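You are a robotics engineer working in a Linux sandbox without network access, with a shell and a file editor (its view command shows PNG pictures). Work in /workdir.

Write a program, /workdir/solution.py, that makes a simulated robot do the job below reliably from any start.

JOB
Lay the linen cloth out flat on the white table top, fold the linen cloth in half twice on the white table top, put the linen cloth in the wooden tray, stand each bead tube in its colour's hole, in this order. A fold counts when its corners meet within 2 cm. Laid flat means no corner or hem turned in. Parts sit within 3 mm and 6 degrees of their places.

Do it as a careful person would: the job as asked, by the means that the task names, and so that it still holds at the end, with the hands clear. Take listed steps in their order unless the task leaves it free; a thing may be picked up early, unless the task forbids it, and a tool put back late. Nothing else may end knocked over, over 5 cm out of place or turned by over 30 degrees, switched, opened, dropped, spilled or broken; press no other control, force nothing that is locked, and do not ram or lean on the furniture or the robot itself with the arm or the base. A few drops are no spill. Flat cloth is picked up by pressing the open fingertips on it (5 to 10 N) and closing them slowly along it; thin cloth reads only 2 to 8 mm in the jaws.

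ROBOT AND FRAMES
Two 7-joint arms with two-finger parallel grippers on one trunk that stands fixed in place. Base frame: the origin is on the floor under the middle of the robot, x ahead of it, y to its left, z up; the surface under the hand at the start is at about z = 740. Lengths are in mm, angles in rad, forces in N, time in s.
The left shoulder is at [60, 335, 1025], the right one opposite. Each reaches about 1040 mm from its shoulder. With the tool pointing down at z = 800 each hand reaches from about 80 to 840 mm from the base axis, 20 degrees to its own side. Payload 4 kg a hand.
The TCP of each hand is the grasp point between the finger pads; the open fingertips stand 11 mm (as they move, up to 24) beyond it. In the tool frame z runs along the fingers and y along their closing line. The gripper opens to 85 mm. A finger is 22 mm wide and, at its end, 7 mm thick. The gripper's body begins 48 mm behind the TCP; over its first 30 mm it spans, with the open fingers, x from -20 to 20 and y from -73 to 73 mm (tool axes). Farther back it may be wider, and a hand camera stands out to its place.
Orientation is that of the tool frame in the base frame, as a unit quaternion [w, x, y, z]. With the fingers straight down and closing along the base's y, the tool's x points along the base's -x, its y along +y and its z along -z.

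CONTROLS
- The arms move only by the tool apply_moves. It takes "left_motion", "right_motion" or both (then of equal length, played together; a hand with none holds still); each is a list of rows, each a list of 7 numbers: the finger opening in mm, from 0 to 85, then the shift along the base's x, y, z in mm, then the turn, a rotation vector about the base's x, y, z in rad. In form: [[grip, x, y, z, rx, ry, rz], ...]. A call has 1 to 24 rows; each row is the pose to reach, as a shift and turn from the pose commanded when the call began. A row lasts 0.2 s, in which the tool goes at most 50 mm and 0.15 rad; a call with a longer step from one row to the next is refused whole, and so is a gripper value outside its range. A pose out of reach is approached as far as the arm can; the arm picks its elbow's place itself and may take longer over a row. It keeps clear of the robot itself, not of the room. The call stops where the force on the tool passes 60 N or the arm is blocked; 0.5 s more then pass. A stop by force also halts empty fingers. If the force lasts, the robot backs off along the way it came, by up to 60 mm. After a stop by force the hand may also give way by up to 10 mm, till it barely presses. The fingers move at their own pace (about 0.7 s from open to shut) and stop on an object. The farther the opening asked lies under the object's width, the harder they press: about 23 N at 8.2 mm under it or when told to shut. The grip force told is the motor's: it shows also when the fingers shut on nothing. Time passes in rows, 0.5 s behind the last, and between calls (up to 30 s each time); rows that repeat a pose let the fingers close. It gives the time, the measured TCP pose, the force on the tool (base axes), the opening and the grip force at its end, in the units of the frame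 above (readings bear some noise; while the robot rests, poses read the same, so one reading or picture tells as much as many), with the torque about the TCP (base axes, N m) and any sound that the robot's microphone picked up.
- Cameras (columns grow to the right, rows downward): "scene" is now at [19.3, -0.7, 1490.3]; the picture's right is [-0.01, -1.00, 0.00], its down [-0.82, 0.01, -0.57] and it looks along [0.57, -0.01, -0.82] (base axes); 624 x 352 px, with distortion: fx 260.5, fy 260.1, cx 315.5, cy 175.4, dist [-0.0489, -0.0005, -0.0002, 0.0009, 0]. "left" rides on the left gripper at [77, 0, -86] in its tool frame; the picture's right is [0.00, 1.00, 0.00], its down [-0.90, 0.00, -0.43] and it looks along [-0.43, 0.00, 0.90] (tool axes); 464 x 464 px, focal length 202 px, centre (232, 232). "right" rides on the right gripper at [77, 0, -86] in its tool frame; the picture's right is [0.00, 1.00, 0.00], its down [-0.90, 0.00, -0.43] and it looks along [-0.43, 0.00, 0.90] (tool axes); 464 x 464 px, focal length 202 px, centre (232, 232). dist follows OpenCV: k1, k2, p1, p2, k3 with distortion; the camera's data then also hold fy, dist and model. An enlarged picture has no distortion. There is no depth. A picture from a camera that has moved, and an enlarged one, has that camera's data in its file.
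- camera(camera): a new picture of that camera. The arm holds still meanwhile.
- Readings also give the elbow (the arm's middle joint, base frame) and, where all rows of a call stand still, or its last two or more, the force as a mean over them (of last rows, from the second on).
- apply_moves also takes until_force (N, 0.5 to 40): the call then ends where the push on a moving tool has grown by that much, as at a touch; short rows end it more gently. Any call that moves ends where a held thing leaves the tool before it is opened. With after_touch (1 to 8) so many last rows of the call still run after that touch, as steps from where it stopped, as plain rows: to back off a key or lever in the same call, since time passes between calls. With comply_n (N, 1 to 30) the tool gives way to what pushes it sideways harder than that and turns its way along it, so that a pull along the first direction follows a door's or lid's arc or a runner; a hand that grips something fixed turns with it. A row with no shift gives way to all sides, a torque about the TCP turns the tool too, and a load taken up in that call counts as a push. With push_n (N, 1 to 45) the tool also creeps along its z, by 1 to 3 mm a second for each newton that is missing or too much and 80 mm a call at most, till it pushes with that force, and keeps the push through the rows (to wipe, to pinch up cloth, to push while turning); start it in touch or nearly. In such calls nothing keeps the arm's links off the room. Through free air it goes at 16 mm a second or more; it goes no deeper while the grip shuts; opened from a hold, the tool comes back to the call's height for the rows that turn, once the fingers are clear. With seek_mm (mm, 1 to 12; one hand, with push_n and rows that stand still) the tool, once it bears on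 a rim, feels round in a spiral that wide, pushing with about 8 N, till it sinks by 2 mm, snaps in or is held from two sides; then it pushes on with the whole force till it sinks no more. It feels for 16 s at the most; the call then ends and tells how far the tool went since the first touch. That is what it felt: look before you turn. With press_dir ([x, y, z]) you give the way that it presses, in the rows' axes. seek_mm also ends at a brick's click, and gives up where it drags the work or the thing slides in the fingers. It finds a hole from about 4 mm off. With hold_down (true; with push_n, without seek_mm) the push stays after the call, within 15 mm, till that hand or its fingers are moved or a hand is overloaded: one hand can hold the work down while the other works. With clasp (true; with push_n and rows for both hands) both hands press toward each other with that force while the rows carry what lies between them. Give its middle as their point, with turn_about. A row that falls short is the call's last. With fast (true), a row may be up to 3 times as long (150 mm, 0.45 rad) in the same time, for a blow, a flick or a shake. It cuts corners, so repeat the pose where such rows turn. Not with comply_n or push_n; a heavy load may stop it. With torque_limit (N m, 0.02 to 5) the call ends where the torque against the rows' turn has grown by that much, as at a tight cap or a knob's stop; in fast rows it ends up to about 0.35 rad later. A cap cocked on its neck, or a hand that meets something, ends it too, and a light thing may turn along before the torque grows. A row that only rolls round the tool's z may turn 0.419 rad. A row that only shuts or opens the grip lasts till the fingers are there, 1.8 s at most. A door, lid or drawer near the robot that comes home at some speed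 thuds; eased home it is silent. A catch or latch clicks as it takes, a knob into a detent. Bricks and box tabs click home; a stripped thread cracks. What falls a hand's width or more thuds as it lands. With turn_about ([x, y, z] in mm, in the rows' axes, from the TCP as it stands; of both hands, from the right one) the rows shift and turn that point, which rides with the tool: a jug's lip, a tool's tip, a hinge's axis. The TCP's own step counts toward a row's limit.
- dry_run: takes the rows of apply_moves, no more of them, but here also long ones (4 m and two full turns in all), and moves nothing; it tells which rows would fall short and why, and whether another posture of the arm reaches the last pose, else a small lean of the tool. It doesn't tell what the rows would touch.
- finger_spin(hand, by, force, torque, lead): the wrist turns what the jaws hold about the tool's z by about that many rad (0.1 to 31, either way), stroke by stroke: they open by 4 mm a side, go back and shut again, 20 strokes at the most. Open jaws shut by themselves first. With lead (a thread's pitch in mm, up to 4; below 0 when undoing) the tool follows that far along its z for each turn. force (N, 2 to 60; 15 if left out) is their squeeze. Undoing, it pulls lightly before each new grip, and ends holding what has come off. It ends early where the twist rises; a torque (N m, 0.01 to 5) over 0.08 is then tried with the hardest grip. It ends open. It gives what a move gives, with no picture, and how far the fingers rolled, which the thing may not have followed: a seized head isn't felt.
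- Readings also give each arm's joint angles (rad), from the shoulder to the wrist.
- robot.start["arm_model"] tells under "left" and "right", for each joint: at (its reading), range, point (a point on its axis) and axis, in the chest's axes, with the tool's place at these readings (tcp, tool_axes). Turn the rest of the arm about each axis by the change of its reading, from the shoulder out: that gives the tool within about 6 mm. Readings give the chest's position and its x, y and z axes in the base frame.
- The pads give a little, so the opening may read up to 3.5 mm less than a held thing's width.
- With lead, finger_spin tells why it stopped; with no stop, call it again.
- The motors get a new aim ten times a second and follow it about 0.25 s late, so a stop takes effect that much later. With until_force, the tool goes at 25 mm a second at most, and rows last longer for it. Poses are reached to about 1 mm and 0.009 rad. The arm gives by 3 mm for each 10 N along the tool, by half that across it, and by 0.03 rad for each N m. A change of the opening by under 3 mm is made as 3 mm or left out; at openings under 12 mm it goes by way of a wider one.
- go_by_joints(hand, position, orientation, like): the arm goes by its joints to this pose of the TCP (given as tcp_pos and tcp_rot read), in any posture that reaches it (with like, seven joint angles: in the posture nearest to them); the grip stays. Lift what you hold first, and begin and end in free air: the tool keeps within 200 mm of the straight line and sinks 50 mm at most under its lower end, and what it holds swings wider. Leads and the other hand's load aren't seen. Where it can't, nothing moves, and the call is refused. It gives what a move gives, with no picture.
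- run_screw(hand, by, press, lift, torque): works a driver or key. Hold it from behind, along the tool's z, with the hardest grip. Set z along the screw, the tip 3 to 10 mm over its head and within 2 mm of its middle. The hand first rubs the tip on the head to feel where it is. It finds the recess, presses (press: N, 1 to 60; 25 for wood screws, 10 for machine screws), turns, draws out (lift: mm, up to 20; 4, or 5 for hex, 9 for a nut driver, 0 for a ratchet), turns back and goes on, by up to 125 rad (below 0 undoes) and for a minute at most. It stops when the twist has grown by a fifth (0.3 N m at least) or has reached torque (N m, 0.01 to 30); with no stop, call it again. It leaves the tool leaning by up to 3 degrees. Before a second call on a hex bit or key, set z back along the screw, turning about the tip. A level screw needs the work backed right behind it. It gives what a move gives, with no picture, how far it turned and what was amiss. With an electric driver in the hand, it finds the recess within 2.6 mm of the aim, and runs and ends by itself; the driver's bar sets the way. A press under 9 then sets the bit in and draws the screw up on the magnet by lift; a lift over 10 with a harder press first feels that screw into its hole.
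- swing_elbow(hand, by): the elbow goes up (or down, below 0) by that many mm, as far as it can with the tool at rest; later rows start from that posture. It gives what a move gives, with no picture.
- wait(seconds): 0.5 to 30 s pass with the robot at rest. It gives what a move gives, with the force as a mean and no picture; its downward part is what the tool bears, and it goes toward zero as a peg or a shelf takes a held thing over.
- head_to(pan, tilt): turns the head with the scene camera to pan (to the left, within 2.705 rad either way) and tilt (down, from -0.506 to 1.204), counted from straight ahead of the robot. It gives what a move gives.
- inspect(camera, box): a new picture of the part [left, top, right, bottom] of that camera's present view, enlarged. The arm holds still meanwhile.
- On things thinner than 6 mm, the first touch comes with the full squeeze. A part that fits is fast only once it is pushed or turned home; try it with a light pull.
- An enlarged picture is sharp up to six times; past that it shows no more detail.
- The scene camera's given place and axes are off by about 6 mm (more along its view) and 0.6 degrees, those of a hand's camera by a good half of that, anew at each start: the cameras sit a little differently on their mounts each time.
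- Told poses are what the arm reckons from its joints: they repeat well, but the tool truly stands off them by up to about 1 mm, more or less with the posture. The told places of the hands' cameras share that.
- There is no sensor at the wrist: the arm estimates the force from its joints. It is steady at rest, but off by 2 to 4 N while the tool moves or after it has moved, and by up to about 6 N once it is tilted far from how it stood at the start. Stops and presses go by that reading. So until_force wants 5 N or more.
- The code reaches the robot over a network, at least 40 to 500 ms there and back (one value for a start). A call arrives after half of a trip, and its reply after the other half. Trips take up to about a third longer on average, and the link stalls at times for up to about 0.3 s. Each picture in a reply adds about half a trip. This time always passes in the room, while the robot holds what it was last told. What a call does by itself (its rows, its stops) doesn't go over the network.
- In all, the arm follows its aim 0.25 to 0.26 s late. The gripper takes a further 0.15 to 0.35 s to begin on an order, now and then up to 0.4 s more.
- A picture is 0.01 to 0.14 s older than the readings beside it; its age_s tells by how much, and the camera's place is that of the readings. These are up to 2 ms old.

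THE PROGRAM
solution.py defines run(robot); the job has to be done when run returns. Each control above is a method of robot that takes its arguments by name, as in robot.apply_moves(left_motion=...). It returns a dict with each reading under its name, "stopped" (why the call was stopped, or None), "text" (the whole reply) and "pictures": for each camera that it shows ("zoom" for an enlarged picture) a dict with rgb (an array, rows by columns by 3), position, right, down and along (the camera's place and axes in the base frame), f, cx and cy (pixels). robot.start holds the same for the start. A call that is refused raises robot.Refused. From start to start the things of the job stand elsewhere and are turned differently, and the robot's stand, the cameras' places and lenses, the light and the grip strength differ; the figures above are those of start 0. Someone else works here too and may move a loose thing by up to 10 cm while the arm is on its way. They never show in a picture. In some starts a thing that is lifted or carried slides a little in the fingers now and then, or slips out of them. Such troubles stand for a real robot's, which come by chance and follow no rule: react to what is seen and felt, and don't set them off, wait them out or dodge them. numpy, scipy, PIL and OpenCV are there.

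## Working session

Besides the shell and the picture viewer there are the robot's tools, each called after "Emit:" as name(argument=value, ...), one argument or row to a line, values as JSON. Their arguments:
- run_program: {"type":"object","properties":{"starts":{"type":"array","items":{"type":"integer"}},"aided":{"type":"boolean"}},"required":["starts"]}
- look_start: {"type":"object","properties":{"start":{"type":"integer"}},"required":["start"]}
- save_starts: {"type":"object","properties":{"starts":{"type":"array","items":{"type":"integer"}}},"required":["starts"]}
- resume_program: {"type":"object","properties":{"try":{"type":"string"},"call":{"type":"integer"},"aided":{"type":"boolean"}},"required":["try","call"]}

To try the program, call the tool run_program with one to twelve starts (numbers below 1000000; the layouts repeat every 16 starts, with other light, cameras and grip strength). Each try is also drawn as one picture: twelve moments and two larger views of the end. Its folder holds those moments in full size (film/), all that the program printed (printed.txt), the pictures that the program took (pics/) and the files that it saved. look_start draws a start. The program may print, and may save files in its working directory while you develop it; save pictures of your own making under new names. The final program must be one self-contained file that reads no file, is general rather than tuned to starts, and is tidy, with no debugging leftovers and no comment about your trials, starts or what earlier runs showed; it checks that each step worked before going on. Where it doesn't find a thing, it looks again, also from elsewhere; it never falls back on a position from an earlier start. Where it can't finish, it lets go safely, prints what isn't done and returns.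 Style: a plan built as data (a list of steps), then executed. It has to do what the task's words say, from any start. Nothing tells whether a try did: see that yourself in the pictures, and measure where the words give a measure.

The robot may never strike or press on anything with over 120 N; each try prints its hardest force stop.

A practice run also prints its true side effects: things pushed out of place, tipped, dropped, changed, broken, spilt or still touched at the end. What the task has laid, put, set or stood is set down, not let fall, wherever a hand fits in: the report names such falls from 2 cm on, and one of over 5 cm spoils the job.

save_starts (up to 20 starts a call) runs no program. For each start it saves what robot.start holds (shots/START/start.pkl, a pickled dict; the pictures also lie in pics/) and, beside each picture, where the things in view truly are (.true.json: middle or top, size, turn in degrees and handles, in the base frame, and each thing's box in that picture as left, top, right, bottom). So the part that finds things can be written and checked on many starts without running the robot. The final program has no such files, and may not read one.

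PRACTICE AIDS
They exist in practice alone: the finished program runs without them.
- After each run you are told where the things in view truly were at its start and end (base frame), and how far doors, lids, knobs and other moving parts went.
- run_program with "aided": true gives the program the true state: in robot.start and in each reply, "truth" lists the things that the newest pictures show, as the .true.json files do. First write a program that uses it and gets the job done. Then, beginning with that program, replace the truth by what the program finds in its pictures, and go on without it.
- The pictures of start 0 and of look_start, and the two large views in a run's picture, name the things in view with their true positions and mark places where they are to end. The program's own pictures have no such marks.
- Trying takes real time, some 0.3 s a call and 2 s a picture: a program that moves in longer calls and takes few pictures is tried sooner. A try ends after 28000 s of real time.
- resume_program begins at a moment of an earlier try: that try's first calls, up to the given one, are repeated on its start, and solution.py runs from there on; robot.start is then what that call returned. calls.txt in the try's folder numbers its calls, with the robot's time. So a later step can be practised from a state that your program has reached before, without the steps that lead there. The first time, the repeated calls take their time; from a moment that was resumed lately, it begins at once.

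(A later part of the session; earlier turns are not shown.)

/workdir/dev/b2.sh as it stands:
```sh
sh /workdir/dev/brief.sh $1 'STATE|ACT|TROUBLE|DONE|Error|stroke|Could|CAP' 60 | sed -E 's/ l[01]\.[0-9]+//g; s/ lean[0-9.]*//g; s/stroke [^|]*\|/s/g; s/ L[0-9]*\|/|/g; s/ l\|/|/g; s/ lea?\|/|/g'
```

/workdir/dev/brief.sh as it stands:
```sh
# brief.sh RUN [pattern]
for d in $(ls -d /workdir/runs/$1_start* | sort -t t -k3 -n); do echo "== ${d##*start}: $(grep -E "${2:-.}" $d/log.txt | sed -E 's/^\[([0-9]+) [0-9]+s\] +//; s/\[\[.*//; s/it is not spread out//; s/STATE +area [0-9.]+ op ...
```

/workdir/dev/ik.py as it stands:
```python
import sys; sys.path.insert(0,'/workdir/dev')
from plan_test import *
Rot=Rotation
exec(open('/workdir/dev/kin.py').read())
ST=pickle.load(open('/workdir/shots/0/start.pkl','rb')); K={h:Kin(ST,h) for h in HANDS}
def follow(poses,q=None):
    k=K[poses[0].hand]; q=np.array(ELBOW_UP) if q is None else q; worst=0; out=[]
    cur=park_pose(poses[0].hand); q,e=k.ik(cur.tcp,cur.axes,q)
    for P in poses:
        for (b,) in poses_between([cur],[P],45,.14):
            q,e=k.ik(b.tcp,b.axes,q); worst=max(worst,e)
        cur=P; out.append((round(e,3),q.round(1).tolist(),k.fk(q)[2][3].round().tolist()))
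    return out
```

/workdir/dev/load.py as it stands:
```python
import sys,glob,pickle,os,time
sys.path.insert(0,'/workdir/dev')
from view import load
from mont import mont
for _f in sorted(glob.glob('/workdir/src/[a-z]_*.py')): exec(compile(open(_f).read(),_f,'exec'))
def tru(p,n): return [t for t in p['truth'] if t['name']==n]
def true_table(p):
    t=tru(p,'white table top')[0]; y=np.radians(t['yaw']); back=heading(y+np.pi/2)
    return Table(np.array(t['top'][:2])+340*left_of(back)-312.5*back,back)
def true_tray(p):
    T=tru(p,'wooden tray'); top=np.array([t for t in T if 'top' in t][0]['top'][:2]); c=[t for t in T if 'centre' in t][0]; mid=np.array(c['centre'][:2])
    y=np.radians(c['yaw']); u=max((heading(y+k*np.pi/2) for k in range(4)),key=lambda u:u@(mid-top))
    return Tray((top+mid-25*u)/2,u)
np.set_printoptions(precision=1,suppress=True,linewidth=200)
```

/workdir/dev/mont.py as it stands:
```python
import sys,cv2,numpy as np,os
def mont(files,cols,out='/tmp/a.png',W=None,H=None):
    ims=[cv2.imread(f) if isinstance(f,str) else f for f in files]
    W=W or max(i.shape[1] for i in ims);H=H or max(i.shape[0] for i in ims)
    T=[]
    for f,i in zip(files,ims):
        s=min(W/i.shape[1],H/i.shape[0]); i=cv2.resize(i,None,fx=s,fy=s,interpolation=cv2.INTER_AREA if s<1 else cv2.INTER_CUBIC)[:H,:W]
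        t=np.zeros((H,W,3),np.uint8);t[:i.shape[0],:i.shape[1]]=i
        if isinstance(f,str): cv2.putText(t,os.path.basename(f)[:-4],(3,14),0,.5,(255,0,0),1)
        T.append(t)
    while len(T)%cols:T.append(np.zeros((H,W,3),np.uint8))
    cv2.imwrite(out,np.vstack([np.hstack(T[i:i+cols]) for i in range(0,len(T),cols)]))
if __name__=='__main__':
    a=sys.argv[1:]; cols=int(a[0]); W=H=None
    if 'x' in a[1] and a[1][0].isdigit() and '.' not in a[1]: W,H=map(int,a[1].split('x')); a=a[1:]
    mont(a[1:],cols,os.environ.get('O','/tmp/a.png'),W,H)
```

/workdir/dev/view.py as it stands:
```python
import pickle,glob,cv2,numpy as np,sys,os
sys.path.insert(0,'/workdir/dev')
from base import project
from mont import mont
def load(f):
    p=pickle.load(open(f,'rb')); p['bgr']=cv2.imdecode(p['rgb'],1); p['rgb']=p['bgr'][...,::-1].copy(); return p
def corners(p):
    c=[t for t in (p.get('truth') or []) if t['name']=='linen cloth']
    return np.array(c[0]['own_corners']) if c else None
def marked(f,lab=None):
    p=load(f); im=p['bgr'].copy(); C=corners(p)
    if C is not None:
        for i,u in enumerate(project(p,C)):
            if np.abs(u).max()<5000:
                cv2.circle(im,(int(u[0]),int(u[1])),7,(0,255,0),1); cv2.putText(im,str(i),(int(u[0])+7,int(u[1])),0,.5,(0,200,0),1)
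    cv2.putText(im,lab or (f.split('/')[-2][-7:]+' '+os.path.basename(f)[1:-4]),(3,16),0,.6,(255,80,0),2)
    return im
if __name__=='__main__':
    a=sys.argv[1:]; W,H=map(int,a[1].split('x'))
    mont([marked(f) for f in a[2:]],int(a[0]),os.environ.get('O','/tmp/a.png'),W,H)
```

```bash
cd /workdir && sh dev/b2.sh 068 | cut -c1-2600
```

```text
== 48: -> 0.34  |away l c3@2 a89 r c2@7 a71|-> 0.59  |toward l c3@2 a86 r c0@2 a88|TROUBLE the left hand fell short of its aim|-> 0.24  |away l c0@48 a105 r c3@2 a74|-> 0.56  |toward l c2@2 a77 r c3@1 a85|-> 0.91  |toward l c3@2 a61 r c0@1 a88|-> 0.87  |toward l c2@3 a70 r c3@3 a72|-> 0.74  |away l c2@1 a95 r c1@40 a138|-> 0.95  |away l c1@1 a109 r c0@1 a94|-> 0.88  |away l c1@3 a93 r c0@0 a90|-> 0.91  |toward l c1@1 a95 r c2@1 a90|-> 0.85  |kite l c0@4 a83|-> 0.39  |away l c1@50 a81 r c0@16 a23|-> 0.4  |away l c1@43 a85 r c0@3 a56|-> 0.41  |away l c1@34 a60 r c0@2 a46|-> 0.41  |kite l c2@18 a145|-> 0.31  |away l c0@1 a51 r c2@2 a49|-> 0.5  |toward l c1@21 a137 r c2@10 a82|-> 0.87  |toward l c2@0 a74 r c3@2 a104|-> 0.81  |toward l c2@2 a79 r c3@2 a101|-> 0.76  |kite l c0@2 a66|-> 0.46  |shake left [224.7 193.5]|-> 0.22  |toward l c3@1 a93 r c0@77 a96|-> 0.51  |away l c0@1 a83 r c1@73 a97|TROUBLE what was held has left the fingers|-> 0.3  |away l c2@1 a88 r c0@1 a35|-> 0.39  |away l c2@1 a89 r c0@3 a66|CAP|
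== 49: -> 0.31  |-> 0.31  |away l c0@35 a85 r c3@1 a92|-> 0.63  |away l c3@1 a88 r c2@2 a87|TROUBLE the left hand fell short of its aim|-> 0.27  |away l c3@1 a71 r c1@1 a89|-> 0.49  |toward l c0@1 a79 r c1@61 a90|-> 0.66  |kite l c3@0 a82|-> 0.41  |away l c3@4 a52 r c1@96 a111|-> 0.57  |toward l c3@1 a50 r c0@0 a97|-> 0.64  |away l c1@23 a111 r c0@3 a30|-> 0.87  |toward l c2@1 a78 r c3@3 a88|-> 0.84  |ss-> 0.93  |away l c0@1 a86 r c3@1 a80|-> 0.89  |ss-> 0.94  |ss-> 0.96 FLAT |-> 0.5  |-> 0.48  |-> 0.24  |-> 0.24  |-> 0.25  |
== 50: -> 0.27  |away l c3@2 a96 r c2@25 a122|-> 0.72  |away l c2@3 a79 r c1@2 a91|-> 0.85  |away l c1@2 a61 r c0@3 a89|-> 0.91  |ssCould not lay the cloth flat: the left hand fell short of it|-> 1.0 FLAT |Could not fold the cloth in half: the ridge did not run alon|-> 0.84  |away l c1@2 a80 r c0@2 a86|-> 0.85  |toward l c2@1 a89 r c3@2 a94|-> 0.92  |sss-> 0.94  |away l c1@2 a76 r c0@2 a87|-> 0.89  |ssCould not lay the cloth flat: a move was stopped: stopped in|-> 0.96 FLAT |Could not fold the cloth in half: the ridge did not run alon|-> 0.77  |away l c1@3 a80 r c0@1 a87|-> 0.89  |ss-> 0.94  |ss-> 0.98 FLAT |-> 0.52  |-> 0.48  |-> 0.28  |Could not fold the cloth in half again: the fold is not trim|-> 0.28  |away l c1@1 a93 r c2@124 a96|-> 0.28  |away l c1@1 a103 r c2@1 a110|-> 0.27  |away l c1@2 a84 r c2@2 a98|-> 0.26  |kite l c0@85 a88|-> 0.29  |away l c0@1 a98 r c2@75 a48|-> 0.3  |away l c1@2 a100 r c3@38 a116|-> 0.44  |toward l c0@1 a87 r c3@67 a80|-> 0.46  |away l c0@3 a87 r c1@2 a87|-> 0.82  |away l c1@19 a99 r c2@1 a90|TROUBLE the left hand fell short of its aim|-> 0.82  |away l c1@18 a100 r c2@1 a90|TROUBLE the left hand fell short of its aim|-> 0.82  |away l c1@19 a99 r c2@1 a91|TROUBLE the left hand fell short of its aim|CAP|
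== 52: -> 0.23  |kite l c2@1 a82|-> 0.25  |away l c0@56 a100 r c2@9 a82|-> 0.38  |toward l c0@40 a106 r c1@0 a87|-> 0.42  |away l c2@2 a98 r c1@3 a36|TROUBLE what was held has left the fingers|-> 0.38  |away l c0@40 a78 r c2@7 a36|-> 0.46  |kite l c1@0 a86|-> 0.52  |away l c3@3 a86 r c2@103 a100|-> 0.6  |away l c0@1 a92 r c3@3 a60|-> 0.92  |ss-> 0.97 FLAT |ss-> 0.96 FLAT |-> 0.51  |-> 0.49  |Could not fold the cloth in half again: the left hand fell s|-> 0.48  |-> 0.49  |Could not fold the cloth in half again: the left hand fell s|-> 0.47  |-> 0.5  |Could not fold the cloth in half again: the left hand fell s|-> 0.46  |-> 0.5  |Could not fold the cloth in half again: the left hand fell s|-> 0.48  |-> 0.5  |Could not fold the cloth in half again: the left hand fell s|-> 0.49  |-> 0.5  |Could not fold the cloth in half again: the left hand fell s|-> 0.49  |-> 0.5  |Could not fold the cloth in half again: the left hand fell s|-> 0.48  |Could not fold the cloth in half again: the fold is not trim|
== 53: -> 0.26  |toward l c0@0 a66 r c2@3 a91|-> 0.45  |away l c0@0 a92 r c3@1 a92|-> 0.91  |toward l c1@2 a88 r c2@4 a88|-> 0.87  |away l c3@26 a93 r c2@4 a99|-> 0.89  |away l c2@4 a86 r c1@4 a80|-> 0.87  |sss-> 0.89  |away l c1@4 a72 r c0@4 a88|-> 0.94  |ss-> 0.99 FLAT |-> 0.51  |-> 0.48  |-> 0.26  |-> 0.25  |Could not put the cloth in the tray: a move was stopped: sto|-> 0.19  |Could not put the cloth in the tray: the fold is not trim.|-> 0.19  |away l c0@119 a96 r c1@26 a94|TROUBLE the left hand fell short of its aim|-> 0.16  |kite l c0@24 a102|-> 0.25  |away l c1@9 a82 r c0@20 a98|-> 0.29  |away l c2@20 a75 r c0@21 a78|-> 0.32  |away l c2@78 a108 r c0@14 a2|-> 0.61  |toward l c3@4 a97 r c0@3 a84|TROUBLE the pinch came up empty|-> 0.57  |toward l c3@4 a81 r c0@3 a53|-> 0.68  |away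 l c3@4 a110 r c2@1 a83|-> 0.8  |toward l c0@3 a89 r c1@12 a103|-> 0.9  |away l c0@1 a93 r c3@15 a104|-> 0.85  |toward l c0@2 a94 r c1@14 a88|CAP|
== 54: -> 0.23  |kite l c3@37 a88|-> 0.39  |away l c3@35 a71 r c2@69 a98|-> 0.69  |toward l c0@3 a90 r c1@1 a92|-> 0.92  |away l c2@1 a92 r c1@3 a77|-> 0.94  |ss-> 0.98 FLAT |-> 0.52  |-> 0.5  |-> 0.25  |-> 0.24  |-> 0.22  |Could not stand the orange tube in its hole: the orange hole|Could not stand the orange tube in its hole: there is no roo|Could not stand the orange tube in its hole: there is no roo|Could not stand the orange tube in its hole: there is no roo|Could not stand the orange tube in its hole: there is no roo|
== 58: -> 0.29  |toward l c0@37 a91 r c2@51 a91|-> 0.44  |away l c0@12 a122 r c3@1 a93|-> 0.81  |toward l c1@3 a92 r c2@4 a87|-> 0.91  |ss-> 0.94  |ss-> 0.98 FLAT |-> 0.49  |-> 0.48  |-> 0.27  |-> 0.26  |-> 0.23  |
== 59: -> 0.24  |toward l c0@13 a58 r c3@91 a126|-> 0.15  |kite l c2@2 a98|-> 0.3  |away l c2@7 a67 r c3@1 a90|-> 0.39  |toward l c0@1 a86 r c3@2 a85|-> 0.9  |ss-> 0.94  |ss-> 0.94 FLAT |-> 0.51  |-> 0.49  |-> 0.25  |-> 0.23  |-> 0.23  |Could not stand the green tube in its hole: the green hole w|Could not stand the green tube in its hole: the green hole w|Could not stand the green tube in its hole: the green hole w|
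== 60: -> 0.28  |toward l c0@2 a88 r c2@2 a91|-> 0.38  |away l c3@27 a84 r c2@1 a63|-> 0.54  |away l c0@2 a93 r c3@19 a89|TROUBLE the left hand fell short of its aim|-> 0.24  |away l c3@43 a120 r c1@23 a76|-> 0.28  |toward l c2@1 a72 r c1@18 a93|-> 0.48  |kite l c0@22 a90|-> 0.37  |away l c0@0 a93 r c2@33 a143|-> 0.44  |toward l c0@11 a86 r c1@10 a99|-> 0.4  |away l c2@24 a79 r c1@2 a53|-> 0.86  |away l c3@2 a79 r c0@1 a93|-> 0.85  |ss-> 0.89  |ss-> 0.91  |ss-> 0.91  |away l c0@0 a88 r c1@2 a88|-> 0.83  |away l c3@16 a93 r c0@2 a88|-> 0.74  |kite l c2@33 a83|-> 0.35  |away l c2@30 a57 r c3@55 a120|-> 0.4  |away l c3@29 a126 r c0@23 a76|-> 0.56  |toward l c1@2 a89 r c0@1 a44|-> 0.64  |away l c1@2 a101 r c2@26 a73|-> 0.83  |away l c0@1 a85 r c1@7 a55|-> 0.86  |away l c1@2 a78 r c2@2 a90|TROUBLE a move was stopped: stopped in row 1 (left hand): th|-> 0.8  |away l c0@4 a75 r c2@110 a103|-> 0.63  |shake left [148.3 158.3]|-> 0.28  |away l c0@113 a97 r c3@70 a87|-> 0.42  |toward l c1@2 a103 r c2@2 a82|-> 0.46  |toward l c1@1 a99 r c2@1 a84|CAP|
== 61: -> 0.24  |-> 0.24  |away l c3@26 a65 r c2@3 a86|-> 0.57  |toward l c0@45 a86 r c1@2 a90|TROUBLE what was held has left the fingers|-> 0.4  |away l c3@102 a100 r c1@8 a97|-> 0.62  |away l c0@110 a87 r c1@21 a90|-> 0.56  |away l c0@102 a97 r c1@15 a113|-> 0.54  |away l c0@103 a94 r c1@11 a149|-> 0.48  |kite l c2@2 a81|-> 0.36  |away l c2@1 a36 r c0@41 a106|-> 0.58  |toward l c1@4 a52 r c0@2 a89|-> 0.86  |toward l c1@8 a87 r c0@4 a57|-> 0.83  |toward l c1@6 a82 r c0@2 a67|-> 0.83  |away l c3@43 a117 r c0@5 a32|-> 0.82  |ss-> 0.88  |toward l c1@2 a62 r c0@0 a86|-> 0.81  |away l c3@39 a118 r c0@1 a49|-> 0.8  |away l c0@8 a15 r c1@7 a88|-> 0.76  |ss-> 0.75  |kite l c2@2 a84|-> 0.43  |away l c2@11 a26 r c3@120 a146|-> 0.54  |toward l c1@11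 a84 r c0@2 a43|-> 0.75  |away l c2@2 a49 r c3@28 a93|-> 0.8  |toward l c1@13 a91 r c0@2 a81|-> 0.77  |away l c3@21 a93 r c0@2 a68|CAP|
== 62: -> 0.24  |kite l c3@1 a89|-> 0.37  |away l c0@87 a97 r c3@13 a109|-> 0.62  |away l c3@3 a82 r c2@2 a87|-> 0.74  |away l c2@1 a92 r c1@4 a95|-> 0.93  |ss-> 0.97 FLAT |-> 0.52  |-> 0.5  |-> 0.26  |-> 0.27  |-> 0.25  |Could not stand the orange tube in its hole: the orange hole|
== 63: -> 0.28  |away l c3@1 a90 r c2@78 a90|-> 0.66  |toward l c3@2 a99 r c0@1 a90|-> 0.83  |kite l c2@1 a101|-> 0.35  |away l c1@90 a158 r c2@4 a29|-> 0.44  |toward l c0@5 a88 r c1@1 a93|-> 0.41  |kite l c3@50 a89|-> 0.34  |away l c0@66 a53 r c2@5 a144|-> 0.42  |toward l c0@4 a35 r c1@1 a76|-> 0.79  |away l c2@1 a59 r c1@5 a85|-> 0.87  |ss-> 0.96  |ss-> 0.96 FLAT |-> 0.5  |-> 0.48  |Could not fold the cloth in half again: the left hand fell s|-> 0.48  |Could not fold the cloth in half again: the left hand fell s|-> 0.48  |Could not fold the cloth in half again: the left hand fell s|-> 0.48  |Could not fold the cloth in half again: the left hand fell s|-> 0.48  |Could not fold the cloth in half again: the left hand fell s|-> 0.48  |Could not fold the cloth in half again: the left hand fell s|-> 0.48  |Could not fold the cloth in half again: the left hand fell s|-> 0.48  |Could not fold the cloth in half again: the left hand fell s|
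```

```bash
cd /workdir && for s in 48 49 50 52 53 54 58 59 60 61 62 63; do grep -E 'SHORT|STOPPED' runs/068_start$s/log.txt | sed "s/^/$s /; s/out of reach, approached as far as the arm can//; s/(1 is at the shoulder)//" | cut -c1-210; done; ls dev; cat /tmp/t16.py | head -40
```

```text
48 [56 132s] SHORT ['right hand : row 2 (row 2: the arm would meet the other arm; short by 14.0 mm and 0.0 rad)']
48 [237 583s] SHORT ['left hand : row 14 (row 14: joint 4 at its end ; short by 0.0 mm and 0.0 rad)']
48 [238 586s] SHORT ['left hand : row 2 (row 2: joint 4 at its end ; short by 17.0 mm and 0.0 rad)']
49 [68 143s] SHORT ['right hand : row 5 (row 5: the arm would meet the other arm; short by 20.0 mm and 0.0 rad)']
49 [69 145s] SHORT ['left hand : row 3 (row 3: the arm would meet the other arm; short by 12.0 mm and 0.052 rad)']
49 [73 152s] SHORT ['left hand : row 8 (row 8: the arm would meet the other arm; short by 18.0 mm and 0.035 rad)']
50 [93 213s] SHORT ['left hand : row 5 (row 5: the arm would meet the other arm; short by 32.0 mm and 0.017 rad)', 'right hand out of reach, approached as far as the arm can: row 5 (row 5: the arm would meet th
50 [185 443s] STOPPED stopped in row 1 (left hand): the arm was blocked (arm near the other arm); the commanded pose is now the measured one
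50 [444 1094s] SHORT ['left hand : row 2 (row 2: the arm would meet the other arm; short by 21.0 mm and 0.0 rad)']
50 [445 1097s] SHORT ['left hand : row 10 (row 10: the arm would meet the other arm; short by 15.0 mm and 0.035 rad)']
50 [456 1124s] SHORT ['left hand : row 2 (row 2: the arm would meet the other arm; short by 14.0 mm and 0.0 rad)']
50 [457 1127s] SHORT ['left hand : row 11 (row 11: the arm would meet the other arm; short by 28.0 mm and 0.07 rad)']
50 [468 1152s] SHORT ['left hand : row 2 (row 2: the arm would meet the other arm; short by 20.0 mm and 0.0 rad)']
52 [84 219s] STOPPED stopped in row 2 (right hand): the held thing left the tool; the commanded pose is now the measured one
52 [216 584s] SHORT ['left hand : row 12 (row 12: joint 3, 7 at its end ; short by 12.0 mm and 0.122 rad)']
52 [217 585s] SHORT ['left hand : row 1 (row 1: joint 3, 7 at its end ; short by 10.0 mm and 0.105 rad)']
52 [241 656s] SHORT ['left hand : row 13 (row 13: joint 3, 7 at its end ; short by 12.0 mm and 0.122 rad)']
52 [242 658s] SHORT ['left hand : row 1 (row 1: joint 3, 7 at its end ; short by 9.0 mm and 0.087 rad)']
52 [267 731s] SHORT ['left hand : row 13 (row 13: joint 3, 7 at its end ; short by 11.0 mm and 0.122 rad)']
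52 [268 732s] SHORT ['left hand : row 1 (row 1: joint 3, 7 at its end ; short by 9.0 mm and 0.087 rad)']
52 [293 802s] SHORT ['left hand : row 13 (row 13: joint 3, 7 at its end ; short by 11.0 mm and 0.105 rad)']
52 [294 803s] SHORT ['left hand : row 1 (row 1: joint 3, 7 at its end ; short by 9.0 mm and 0.087 rad)']
52 [319 876s] SHORT ['left hand : row 13 (row 13: joint 3, 7 at its end ; short by 12.0 mm and 0.122 rad)']
52 [320 877s] SHORT ['left hand : row 1 (row 1: joint 3, 7 at its end ; short by 9.0 mm and 0.087 rad)']
52 [344 948s] SHORT ['left hand : row 12 (row 12: joint 3, 7 at its end ; short by 12.0 mm and 0.122 rad)']
52 [345 949s] SHORT ['left hand : row 1 (row 1: joint 3, 7 at its end ; short by 9.0 mm and 0.087 rad)']
52 [370 1021s] SHORT ['left hand : row 12 (row 12: joint 3, 7 at its end ; short by 12.0 mm and 0.122 rad)']
52 [371 1022s] SHORT ['left hand : row 1 (row 1: joint 3, 7 at its end ; short by 9.0 mm and 0.087 rad)']
53 [221 610s] STOPPED stopped in row 11 (right hand): the arm was blocked (forearm on something outside); the commanded pose is now the measured one
53 [241 664s] SHORT ['right hand : row 2 (row 2: joint 4 at its end ; short by 7.0 mm and 0.035 rad)']
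53 [309 858s] SHORT ['left hand : row 15 (row 15: the arm would meet the other arm; short by 3.0 mm and 0.105 rad)']
53 [313 877s] SHORT ['left hand : row 9 (row 9: joint 4 at its end ; short by 4.0 mm and 0.035 rad)']
53 [314 880s] SHORT ['left hand : row 11 (row 11: joint 4 at its end ; short by 4.0 mm and 0.0 rad)']
53 [315 883s] SHORT ['left hand : row 2 (row 2: joint 4 at its end ; short by 17.0 mm and 0.0 rad)']
60 [71 162s] SHORT ['right hand : row 5 (row 5: joint 4 at its end ; short by 10.0 mm and 0.017 rad)']
60 [381 928s] STOPPED stopped in row 1 (left hand): the arm was blocked (forearm on the other arm); the commanded pose is now the measured one
60 [383 932s] STOPPED stopped in row 1 (left hand): the arm was blocked (arm near the other arm); the commanded pose is now the measured one
60 [384 933s] SHORT ['right hand : row 1 (row 1: the arm would meet the other arm; short by 43.0 mm and 0.0 rad)']
63 [228 568s] SHORT ['right hand : row 6 (row 6: joint 3, 7 at its end ; short by 9.0 mm and 0.017 rad)']
63 [236 590s] SHORT ['right hand : row 6 (row 6: joint 3, 7 at its end ; short by 12.0 mm and 0.017 rad)']
63 [244 613s] SHORT ['right hand : row 7 (row 7: joint 3, 7 at its end ; short by 39.0 mm and 0.017 rad)']
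63 [252 635s] SHORT ['right hand : row 6 (row 6: joint 3, 7 at its end ; short by 12.0 mm and 0.017 rad)']
63 [260 658s] SHORT ['right hand : row 6 (row 6: joint 3, 7 at its end ; short by 11.0 mm and 0.017 rad)']
63 [268 680s] SHORT ['right hand : row 6 (row 6: joint 3, 7 at its end ; short by 12.0 mm and 0.017 rad)']
63 [276 702s] SHORT ['right hand : row 6 (row 6: joint 3, 7 at its end ; short by 10.0 mm and 0.017 rad)']
63 [284 724s] SHORT ['right hand : row 7 (row 7: joint 3, 7 at its end ; short by 39.0 mm and 0.017 rad)']
b2.sh
base.py
brief.sh
collect.py
common.py
final.sh
flaps.py
hook.py
ik.py
kin.py
last.sh
layouts.py
load.py
mk.sh
mont.py
mot.py
mounts.py
plan_test.py
snaps.py
states.py
traymove.py
view.py
vis.py
import sys; sys.path.insert(0,'/workdir/dev')
from ik import *
import load as L
def walk(poses):
    k=K[poses[0].hand]; q=np.array(ELBOW_UP); cur=park_pose(poses[0].hand); q,e=k.ik(cur.tcp,cur.axes,q); out=[]
    for P in poses:
        for (b,) in poses_between([cur],[P],45,.14): q,e=k.ik(b.tcp,b.axes,q)
        cur=P; out.append((e,q))
    return out
def rep(st):
    o=[walk([x[i] for x in st]) for i in (0,1)]
    return ' '.join('%s e%.2f q7 %.1f..%.1f'%(HANDS[i][0],max(x[0] for x in o[i]),min(x[1][6] for x in o[i]),max(x[1][6] for x in o[i])) for i in (0,1))
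for s in range(16):
    b=bench_for(s); T=b.table; a=edge_place(b); moved=[]
    for c,t in list(b.tubes.items()):
        if np.all(b.table.place(t)<(b.lane()+188,470)): del b.tubes[c]; b.tubes[c]=free_spot(b,t); moved.append((T.place(t).round().tolist(),T.place(b.tubes[c]).round().tolist()))
    got=[]; L.stand_aside=lambda b,c: got.extend(c); clear_tray(b)
    way=way_into_tray(b,90)
    arc=[end_hands(T.point(a-10*sh,-17+235*sh),T.back,740+h,90-sl,f) for sh,h,f,sl in FLAP_ARC]
    W=[]; L.wipe=lambda b,*st,**k: W.append(st); b.to_fold=T.back
    
    print(s,a,'moved',moved,got,[T.place(free_spot(b,b.tubes[c])).round().tolist() for c in got],'way %.2f'%bearing(way),'room',[''.join(str(int(b.has_room(yawning(x[i],22) if k==8 else x[i],22*(k==8),2.))) for k,x in enumerate(arc)) for i in (0,1)],rep(arc),"scoop lean",[(round(p.lean@T.back,2),round(p.lean@T.right,2)) for p in arc[0]+arc[-1]],"tray",[(round(p.lean@way,2),round(p.lean@left_of(way),2)) for p in tray_stations(b.tray,way,90)[-1]])
```

```bash
cd /workdir && for s in 50 53; do echo "=== $s"; grep -E 'tent|frame|end|slide|Could|aloft|   \[|STOPPED' runs/068_start$s/log.txt | cut -c1-250; done; for s in 59 62 49 58; do echo "=== $s"; grep -E 'tent|in tray|ring|cap|down|Could' runs/068_start$s/log.txt | cut -c1-170; done
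```

```text
=== 50
[93 213s] Could not lay the cloth flat: the left hand fell short of its aim.
[105 244s]   tent [2.1, 2.1] seen [[117.0, 93.0], [102.0, 98.0]] true [  97.8  115.5  -90.  -103.5] [ 152.2 -122.6 -139.3  131.3]
[108 251s] Could not fold the cloth in half: the ridge did not run along the cloth's middle.
[185 443s] STOPPED stopped in row 1 (left hand): the arm was blocked (arm near the other arm); the commanded pose is now the measured one
[185 443s] Could not lay the cloth flat: a move was stopped: stopped in row 1 (left hand): the arm was blocked (arm near the other arm); the commanded pose is now the measured one.
[198 480s]   tent [2.1, 2.1] seen [[103.0, 85.0], [102.0, 98.0]] true [  97.   100.9  -82.9 -103. ] [ 137.2 -132.2 -140.5  126.6]
[201 486s] Could not fold the cloth in half: the ridge did not run along the cloth's middle.
[258 622s]   tent [2.1, 2.1] seen [[99.0, 100.0], [104.0, 99.0]] true [  96.5   99.3  -95.2 -103.7] [ 138.2 -129.8 -130.5  138.8]
[267 645s]   frame [275.8 138.7 283.1 138.7] fill 0.98 split 0 {'21': 9, '30': 6}
[267 645s]   frame [275.8 138.7 283.1 138.7] fill 0.98 split 0 {'21': 9, '30': 6}
[267 645s]   end [[22.0, 181.0], [25.0, 43.0], [301.0, 41.0], [305.0, 180.0]] [[298, 46, 1], [25, 50, 1], [28, 46, 9], [298, 43, 6]]
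[267 645s]   slide 1.58 [163.2 111.3] [165.  107.8]
[277 672s]   frame [259.8 137.2 258.3 138.2] fill 0.97 split 0 {'21': 19, '30': 7}
[277 672s]   end [[91.0, -36.0], [230.0, -30.0], [232.0, 246.0], [95.0, 247.0]] [[228, 243, 1], [223, -8, -28], [229, -21, -15], [233, 245, 5]]
[284 692s]    [1.5, 1.5] [[229, 232, 1], [231, -1, -32], [222, -27, 14], [233, 233, 5]]
[287 700s]    [1.5, 1.5] [[229, 222, 1], [96, 100, 34], [214, 222, 32], [233, 224, 6]]
[294 716s]   frame [137.7 158.1 140.7 144.9] fill 0.97 split 0 {'20': 10, '30': 5, '32': 12}
[294 716s] Could not fold the cloth in half again: the fold is not trim.
=== 53
[169 448s]   tent [2.5, 2.5] seen [[105.0, 100.0], [98.0, 102.0]] true [101.1 101.3 -99.3 -98.5] [ 138.6 -132.4 -133.4  141.9]
[177 471s]   frame [280.7 138.5 279.9 138. ] fill 0.98 split 0 {'21': 7, '30': 1}
[177 471s]   frame [280.7 138.5 279.9 138. ] fill 0.98 split 0 {'21': 7, '30': 1}
[177 471s]   end [[29.0, 179.0], [34.0, 41.0], [314.0, 48.0], [309.0, 186.0]] [[310, 47, 6], [34, 42, 1], [33, 43, 8], [309, 46, 7]]
[177 471s]   slide 1.54 [171.6 113.3] [165.  108.2]
[185 498s]   frame [261.1 137.9 261.7 137.5] fill 0.98 split 0 {'21': 13, '30': 1}
[185 498s]   end [[96.0, -32.0], [233.0, -31.0], [236.0, 250.0], [98.0, 248.0]] [[235, 244, 6], [231, -13, -26], [230, -23, -19], [236, 243, 7]]
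[192 520s]    [2.0, 2.0] [[237, 231, 6], [213, -16, -1], [224, -32, 12], [239, 231, 7]]
[195 529s]    [2.5, 2.5] [[237, 231, 6], [205, 223, 17], [218, 230, 33], [238, 230, 7]]
[202 547s]   frame [150.  137.2 145.3 140.9] fill 0.97 split 21 {'10': 32, '20': 21, '21': 23, '30': 1, '31': 32, '32': 22}
[202 547s]   frame [150.  137.2 145.3 140.9] fill 0.97 split 21 {'10': 32, '20': 21, '21': 23, '30': 1, '31': 32, '32': 22}
[202 547s]   end [[240.0, 108.0], [240.0, 249.0], [90.0, 239.0], [95.0, 102.0]] [[237, 231, 6], [207, 234, 15], [223, 245, 3], [238, 230, 7]]
[202 547s]   slide -1.59 [166.1 174.5] [165.   41.8]
[211 578s]   frame [134.2 139.3 143.  141.5] fill 0.98 split 0 {'10': 40, '20': 32, '21': 21, '30': 1, '31': 40, '32': 32}
[211 578s]   end [[98.0, -30.0], [240.0, -31.0], [232.0, 119.0], [93.0, 115.0]] [[219, -21, -22], [225, -3, 14], [238, -16, 4], [219, -21, -21]]
[217 597s]    [5.5, 2.5] [[213, -25, -10], [223, -2, 8], [234, -18, 17], [214, -31, -7]]
[220 606s]   aloft {'21': 19, '31': 32, '32': 33} [0.4 0.1]
[221 610s] STOPPED stopped in row 11 (right hand): the arm was blocked (forearm on something outside); the commanded pose is now the measured one
[221 610s] Could not put the cloth in the tray: a move was stopped: stopped in row 11 (right hand): the arm was blocked (forearm on something outside); the commanded pose is now the measured one.
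[229 633s]   frame [139.  104.9 150.1  95.8] fill 0.98 split 0 {'10': 51, '20': 46, '21': 21, '30': 43, '31': 27, '32': 21}
[229 633s] Could not put the cloth in the tray: the fold is not trim.
[241 664s] SHORT ['right hand out of reach, approached as far as the arm can: row 2 (row 2: joint 4 at its end (1 is at the shoulder); short by 7.0 mm and 0.035 rad)']
[313 877s] SHORT ['left hand out of reach, approached as far as the arm can: row 9 (row 9: joint 4 at its end (1 is at the shoulder); short by 4.0 mm and 0.035 rad)']
[314 880s] SHORT ['left hand out of reach, approached as far as the arm can: row 11 (row 11: joint 4 at its end (1 is at the shoulder); short by 4.0 mm and 0.0 rad)']
[315 883s] SHORT ['left hand out of reach, approached as far as the arm can: row 2 (row 2: joint 4 at its end (1 is at the shoulder); short by 17.0 mm and 0.0 rad)']
[323 897s] dry left hand would fall short: row 7, 8 (row 7: joint 4, 6 at its end (1 is at the shoulder); short by 35.0 mm and 0.209 rad; another posture of the arm reaches the last pose)
=== 59
[128 326s]   tent [2.3, 2.3] seen [[101.0, 94.0], [100.0, 103.0]] true [ -93.2   97.9   99.3 -101.7] [-141.7 -134.7  131.3  132.4]
[186 496s]   in tray 8.000199443554123 0.9655786824239636 [0.3 7.7] {'10': 11, '20': 15, '21': 5, '30': 23, '31': 12, '32': 10} 778.0
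[190 506s] cap orange (array([ 2.1, -0.2]), 12.03)
[195 515s] ring [1.1 0.5]
[197 518s] down [ 0.3 -0.2 -0.6]
[200 521s] cap orange (array([-0.2,  0.7]), 12.1)
[204 530s] cap green (array([2.3, 0.3]), 11.93)
[209 539s] ring None
[212 541s] ring None
[215 544s] ring None
[216 544s] Could not stand the green tube in its hole: the green hole was not seen.
[236 587s] cap green (array([7.8, 8.5]), 12.57)
[241 595s] ring None
[244 598s] ring None
[247 600s] ring None
[248 600s] Could not stand the green tube in its hole: the green hole was not seen.
[268 643s] cap green (array([7.8, 9.7]), 12.62)
[273 651s] ring None
[276 654s] ring None
[279 656s] ring None
[280 656s] Could not stand the green tube in its hole: the green hole was not seen.
[300 700s] cap green (array([7.6, 7.5]), 12.6)
[305 709s] ring [-0.8  1.4]
[307 712s] down [-0.9 -0.9 14.3]
[311 718s] cap green (array([1.4, 0.4]), 11.98)
[315 728s] cap blue (array([1.5, 0.2]), 12.1)
[320 738s] ring [0.4 0.5]
[322 742s] down [0.7 0.  0.6]
[325 744s] cap blue (array([1. , 1.2]), 12.09)
[329 753s] cap pink (array([1.2, 0.7]), 12.05)
[334 762s] ring [0.3 0. ]
[336 766s] down [ 0.4 -0.1 -0.5]
[339 769s] cap pink (array([0.7, 1. ]), 12.1)
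=== 62
[113 306s]   tent [2.3, 2.0] seen [[100.0, 97.0], [102.0, 101.0]] true [-101.2  100.1  101.5  -98.7] [ 137.   134.2 -137.  -136.2]
[170 479s]   in tray 0.17615403752827774 1.0132147984325237 [-8.2  8.6] {'10': 5, '20': 7, '21': 6, '30': 9, '31': 9, '32': 4} 766.0
[174 490s] cap orange (array([ 0.3, -0.5]), 12.08)
[179 502s] ring None
[183 506s] ring None
[187 510s] ring None
[189 510s] Could not stand the orange tube in its hole: the orange hole was not seen.
[196 529s] cap orange (array([-11.4,   3. ]), 12.69)
[201 537s] ring [0.3 2.6]
[203 541s] down [-0.5 -0.4 15.9]
[207 548s] cap orange (array([2.9, 1.5]), 12.2)
[211 558s] cap green (array([ 3.4, -1.1]), 12.08)
[216 567s] ring [0.7 0.8]
[218 571s] down [ 0.8 -0.4  0.4]
[221 575s] cap green (array([0.1, 1.2]), 12.09)
[225 584s] cap blue (array([0.3, 0.2]), 12.08)
[230 593s] ring [0.2 0.7]
[232 598s] down [ 0.4 -0.4 -0.3]
[235 600s] cap blue (array([0.8, 1.6]), 12.1)
[239 610s] cap pink (array([0.7, 0.6]), 12.12)
[244 618s] ring [0.1 0.2]
[246 623s] down [ 0.2 -0.8 -0.2]
[249 626s] cap pink (array([0.4, 1. ]), 12.19)
=== 49
[31 64s] cap pink (array([ 0.6, -0.9]), 12.08)
[257 582s]   tent [2.0, 2.5] seen [[102.0, 105.0], [104.0, 104.0]] true [ 101.4 -102.9  -99.5  104. ] [-135.1 -131.9  136.5  137.3]
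[314 732s]   in tray 2.106876881656504 1.0253670371024632 [-9.5 -2.4] {'10': 15, '20': 14, '21': 5, '30': 17, '31': 8, '32': 4} 768.0
[318 742s] cap orange (array([ 1.2, -1.2]), 12.1)
[323 750s] ring [-0.4 -0.2]
[325 752s] down [-0.1 -0.5  0.4]
[328 755s] cap orange (array([ 0.1, -1.7]), 12.1)
[332 762s] cap green (array([ 0.5, -0.1]), 11.94)
[337 770s] ring [-0.5 -0.3]
[339 773s] down [-0.2  0.2 -0.4]
[342 775s] cap green (array([ 0.1, -1.3]), 11.95)
[346 784s] cap blue (array([ 2. , -1.3]), 12.05)
[351 792s] ring [-0.6 -0.1]
[353 795s] down [ 0.3  0.4 -0.4]
[356 797s] cap blue (array([ 0.6, -1. ]), 12.03)
[360 806s] cap pink (array([ 0.4, -1.3]), 12.1)
[365 815s] ring [-0.7  0.1]
[367 819s] down [0.3 0.3 0.4]
[370 821s] cap pink (array([ 1.2, -0.8]), 12.19)
=== 58
[111 280s]   tent [2.0, 2.0] seen [[104.0, 103.0], [100.0, 101.0]] true [ 103.   -99.2 -100.3   99.8] [-136.9 -138.3  134.8  133.3]
[169 453s]   in tray -3.549782356614074 0.962794376173368 [-14.5   3.2] {'10': 12, '20': 14, '21': 20, '30': 21, '31': 27, '32': 21} 779.0
[173 464s] cap orange (array([ 0.4, -0.7]), 12.09)
[178 472s] ring [ 1.7 -0.3]
[180 476s] down [ 0.6 -0.  -0.3]
[183 479s] cap orange (array([0.1, 0. ]), 12.05)
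[187 488s] cap green (array([ 1. , -3.2]), 11.88)
[192 498s] ring [0.7 0.3]
[194 502s] down [ 0.1 -0.1  0. ]
[197 504s] cap green (array([0.7, 0.6]), 12.02)
[201 514s] cap blue (array([ 3. , -2.9]), 11.95)
[206 524s] ring [0.3 0.2]
[208 528s] down [ 0.2 -0.3  0.5]
[211 531s] cap blue (array([0.2, 0.8]), 12.09)
[215 541s] cap pink (array([-0.4,  0. ]), 12.09)
[220 550s] ring [0.  0.6]
[222 554s] down [ 0.3  0.1 -0.1]
[225 557s] cap pink (array([0.3, 0.6]), 12.28)
```

```bash
cd /workdir && cat dev/states.py; python3 dev/states.py 068 look_at_cloth 8 230 48; grep -E 'STATE|ACT|choice' runs/068_start48/log.txt | cut -c1-150 | head -48
```

```text
# states.py RUN start...  -> montage of look_at_cloth pictures, one row per start
import sys,glob
sys.path.insert(0,'/workdir/dev')
from view import marked
from mont import mont
import numpy as np
run=sys.argv[1]; pat=sys.argv[2]; cols=int(sys.argv[3]); sz=int(sys.argv[4]); ims=[]
for s in sys.argv[5:]:
    fs=sorted(glob.glob(f'/workdir/runs/{run}_start{s}/d*_{pat}.pkl'))[-cols:]
    row=[marked(f,f's{s} '+f.split('/')[-1][1:4]) for f in fs]
    ims+=row+[np.zeros((10,10,3),np.uint8)]*(cols-len(row))
mont(ims,cols,'/tmp/a.png',sz,sz)
[28 62s] STATE area 0.34 open 0.34  [[94, 179, 5], [161, 214, 2], [267, 198, 26], [118, 362, 1]]
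[30 62s]   choice 0.60 0.68 best [0.09, 0.13, 0.68]
[30 62s]   ACT away l c3@2 a89 l0.86 lean0.5 r c2@7 a71 l0.68 lean0.4 L225
[48 114s] STATE area 0.57 open 0.59  [[69, 60, 1], [154, 154, 1], [281, 262, 16], [30, 321, 1]]
[49 114s]   choice 0.47 0.79 best [0.21, 0.69, 0.79]
[49 114s]   ACT toward l c3@2 a86 l0.94 lean0.5 r c0@2 a88 l0.97 lean0.8 L260
[64 155s] STATE area 0.24 open 0.24  [[159, 186, 20], [161, 208, 19], [254, 247, 13], [152, 392, 1]]
[65 155s]   choice 0.48 0.52 best [0.18, 0.22, 0.52]
[65 155s]   ACT away l c0@48 a105 l0.51 lean0.0 r c3@2 a74 l0.62 lean0.7 L253
[81 200s] STATE area 0.54 open 0.56  [[144, 223, 6], [70, 283, 16], [183, 86, 1], [320, 314, 1]]
[84 200s]   choice 0.60 0.87 best [0.03, 0.7, 0.87]
[84 200s]   ACT toward l c2@2 a77 l0.93 lean0.0 r c3@1 a85 l0.89 lean0.2 L262
[100 242s] STATE area 0.9 open 0.91 it is not spread out [[314, 275, 1], [73, 251, 1], [37, 14, 5], [287, 9, 1]]
[104 242s]   choice 0.25 0.78 best [0.56, 0.71, 0.78]
[104 242s]   ACT toward l c3@2 a61 l0.69 lean0.0 r c0@1 a88 l0.92 lean0.2 L262
[121 286s] STATE area 0.86 open 0.87 it is not spread out [[303, 9, 9], [254, 243, 1], [19, 259, 12], [40, 21, 1]]
[123 286s]   choice -0.14 0.56 best [0.42, 0.56, 0.79]
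[123 286s]   ACT toward l c2@3 a70 l0.93 lean0.4 r c3@3 a72 l0.63 lean0.8 L239
[141 334s] STATE area 0.73 open 0.74  [[314, 233, 4], [70, 221, 1], [35, 9, 4], [244, 56, 0]]
[142 334s]   choice 0.46 0.51 best [0.25, 0.37, 0.51]
[142 334s]   ACT away l c2@1 a95 l0.98 lean0.0 r c1@40 a138 l0.32 lean0.8 L252
[158 383s] STATE area 0.94 open 0.95 it is not spread out [[336, 92, 7], [272, 354, 1], [32, 322, 7], [74, 63, 1]]
[159 383s]   choice 0.27 0.68 best [0.24, 0.32, 0.68]
[159 383s]   ACT away l c1@1 a109 l0.37 lean0.3 r c0@1 a94 l0.97 lean0.0 L268
[175 427s] STATE area 0.87 open 0.88 it is not spread out [[281, 322, 6], [25, 330, 1], [-7, 83, 6], [256, 75, 1]]
[176 427s]   choice -1.20 0.72 best [0.37, 0.62, 0.72]
[176 427s]   ACT away l c1@3 a93 l0.84 lean0.5 r c0@0 a90 l0.98 lean0.4 L253
[192 470s] STATE area 0.91 open 0.91 it is not spread out [[299, 321, 14], [35, 320, 1], [41, 54, 8], [301, 78, 1]]
[193 470s]   choice 0.38 0.90 best [0.18, 0.9, 0.94]
[193 470s]   ACT toward l c1@1 a95 l0.89 lean0.4 r c2@1 a90 l0.98 lean0.9 L264
[212 516s] STATE area 0.84 open 0.85 it is not spread out [[37, 260, 13], [30, 16, 1], [271, 14, 1], [295, 243, 1]]
[212 516s]   ACT kite l c0@4 a83 l0.97 lean0.3 L0
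[225 551s] STATE area 0.37 open 0.39  [[185, 424, 33], [142, 190, 0], [162, 81, 2], [192, 224, 1]]
[226 551s]   choice 0.54 0.64 best [0.03, 0.31, 0.64]
[226 551s]   ACT away l c1@50 a81 l0.52 lean0.3 r c0@16 a23 l0.92 lean0.8 L258
[243 599s] STATE area 0.39 open 0.4  [[292, 325, 5], [51, 293, 1], [-18, 242, 1], [108, 162, 5]]
[244 599s]   choice 0.21 0.52 best [0.02, 0.03, 0.52]
[244 599s]   ACT away l c1@43 a85 l0.70 lean0.5 r c0@3 a56 l0.62 lean0.3 L245
[260 644s] STATE area 0.4 open 0.41  [[287, 284, 11], [56, 299, 0], [-38, 247, 3], [101, 148, 5]]
[261 644s]   choice 0.14 0.32 best [0.04, 0.06, 0.32]
[261 644s]   ACT away l c1@34 a60 l0.33 lean0.6 r c0@2 a46 l0.78 lean0.3 L243
[277 688s] STATE area 0.39 open 0.41  [[299, 292, 7], [71, 294, 0], [-11, 213, 4], [140, 145, 5]]
[277 688s]   ACT kite l c2@18 a145 l0.74 lean0.5 L0
[291 726s] STATE area 0.29 open 0.31  [[121, 130, 7], [131, 277, 1], [117, 436, 7], [148, 321, 4]]
[293 726s]   choice 0.07 0.00 best [0.01, 0.02, 0.06]
[293 726s]   ACT away l c0@1 a51 l0.39 lean0.0 r c2@2 a49 l0.63 lean0.7 L307
[309 772s] STATE area 0.48 open 0.5  [[34, 293, 8], [198, 109, 16], [350, 258, 28], [238, 166, 6]]
[310 772s]   choice 0.10 0.09 best [0.07, 0.09, 0.13]
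```

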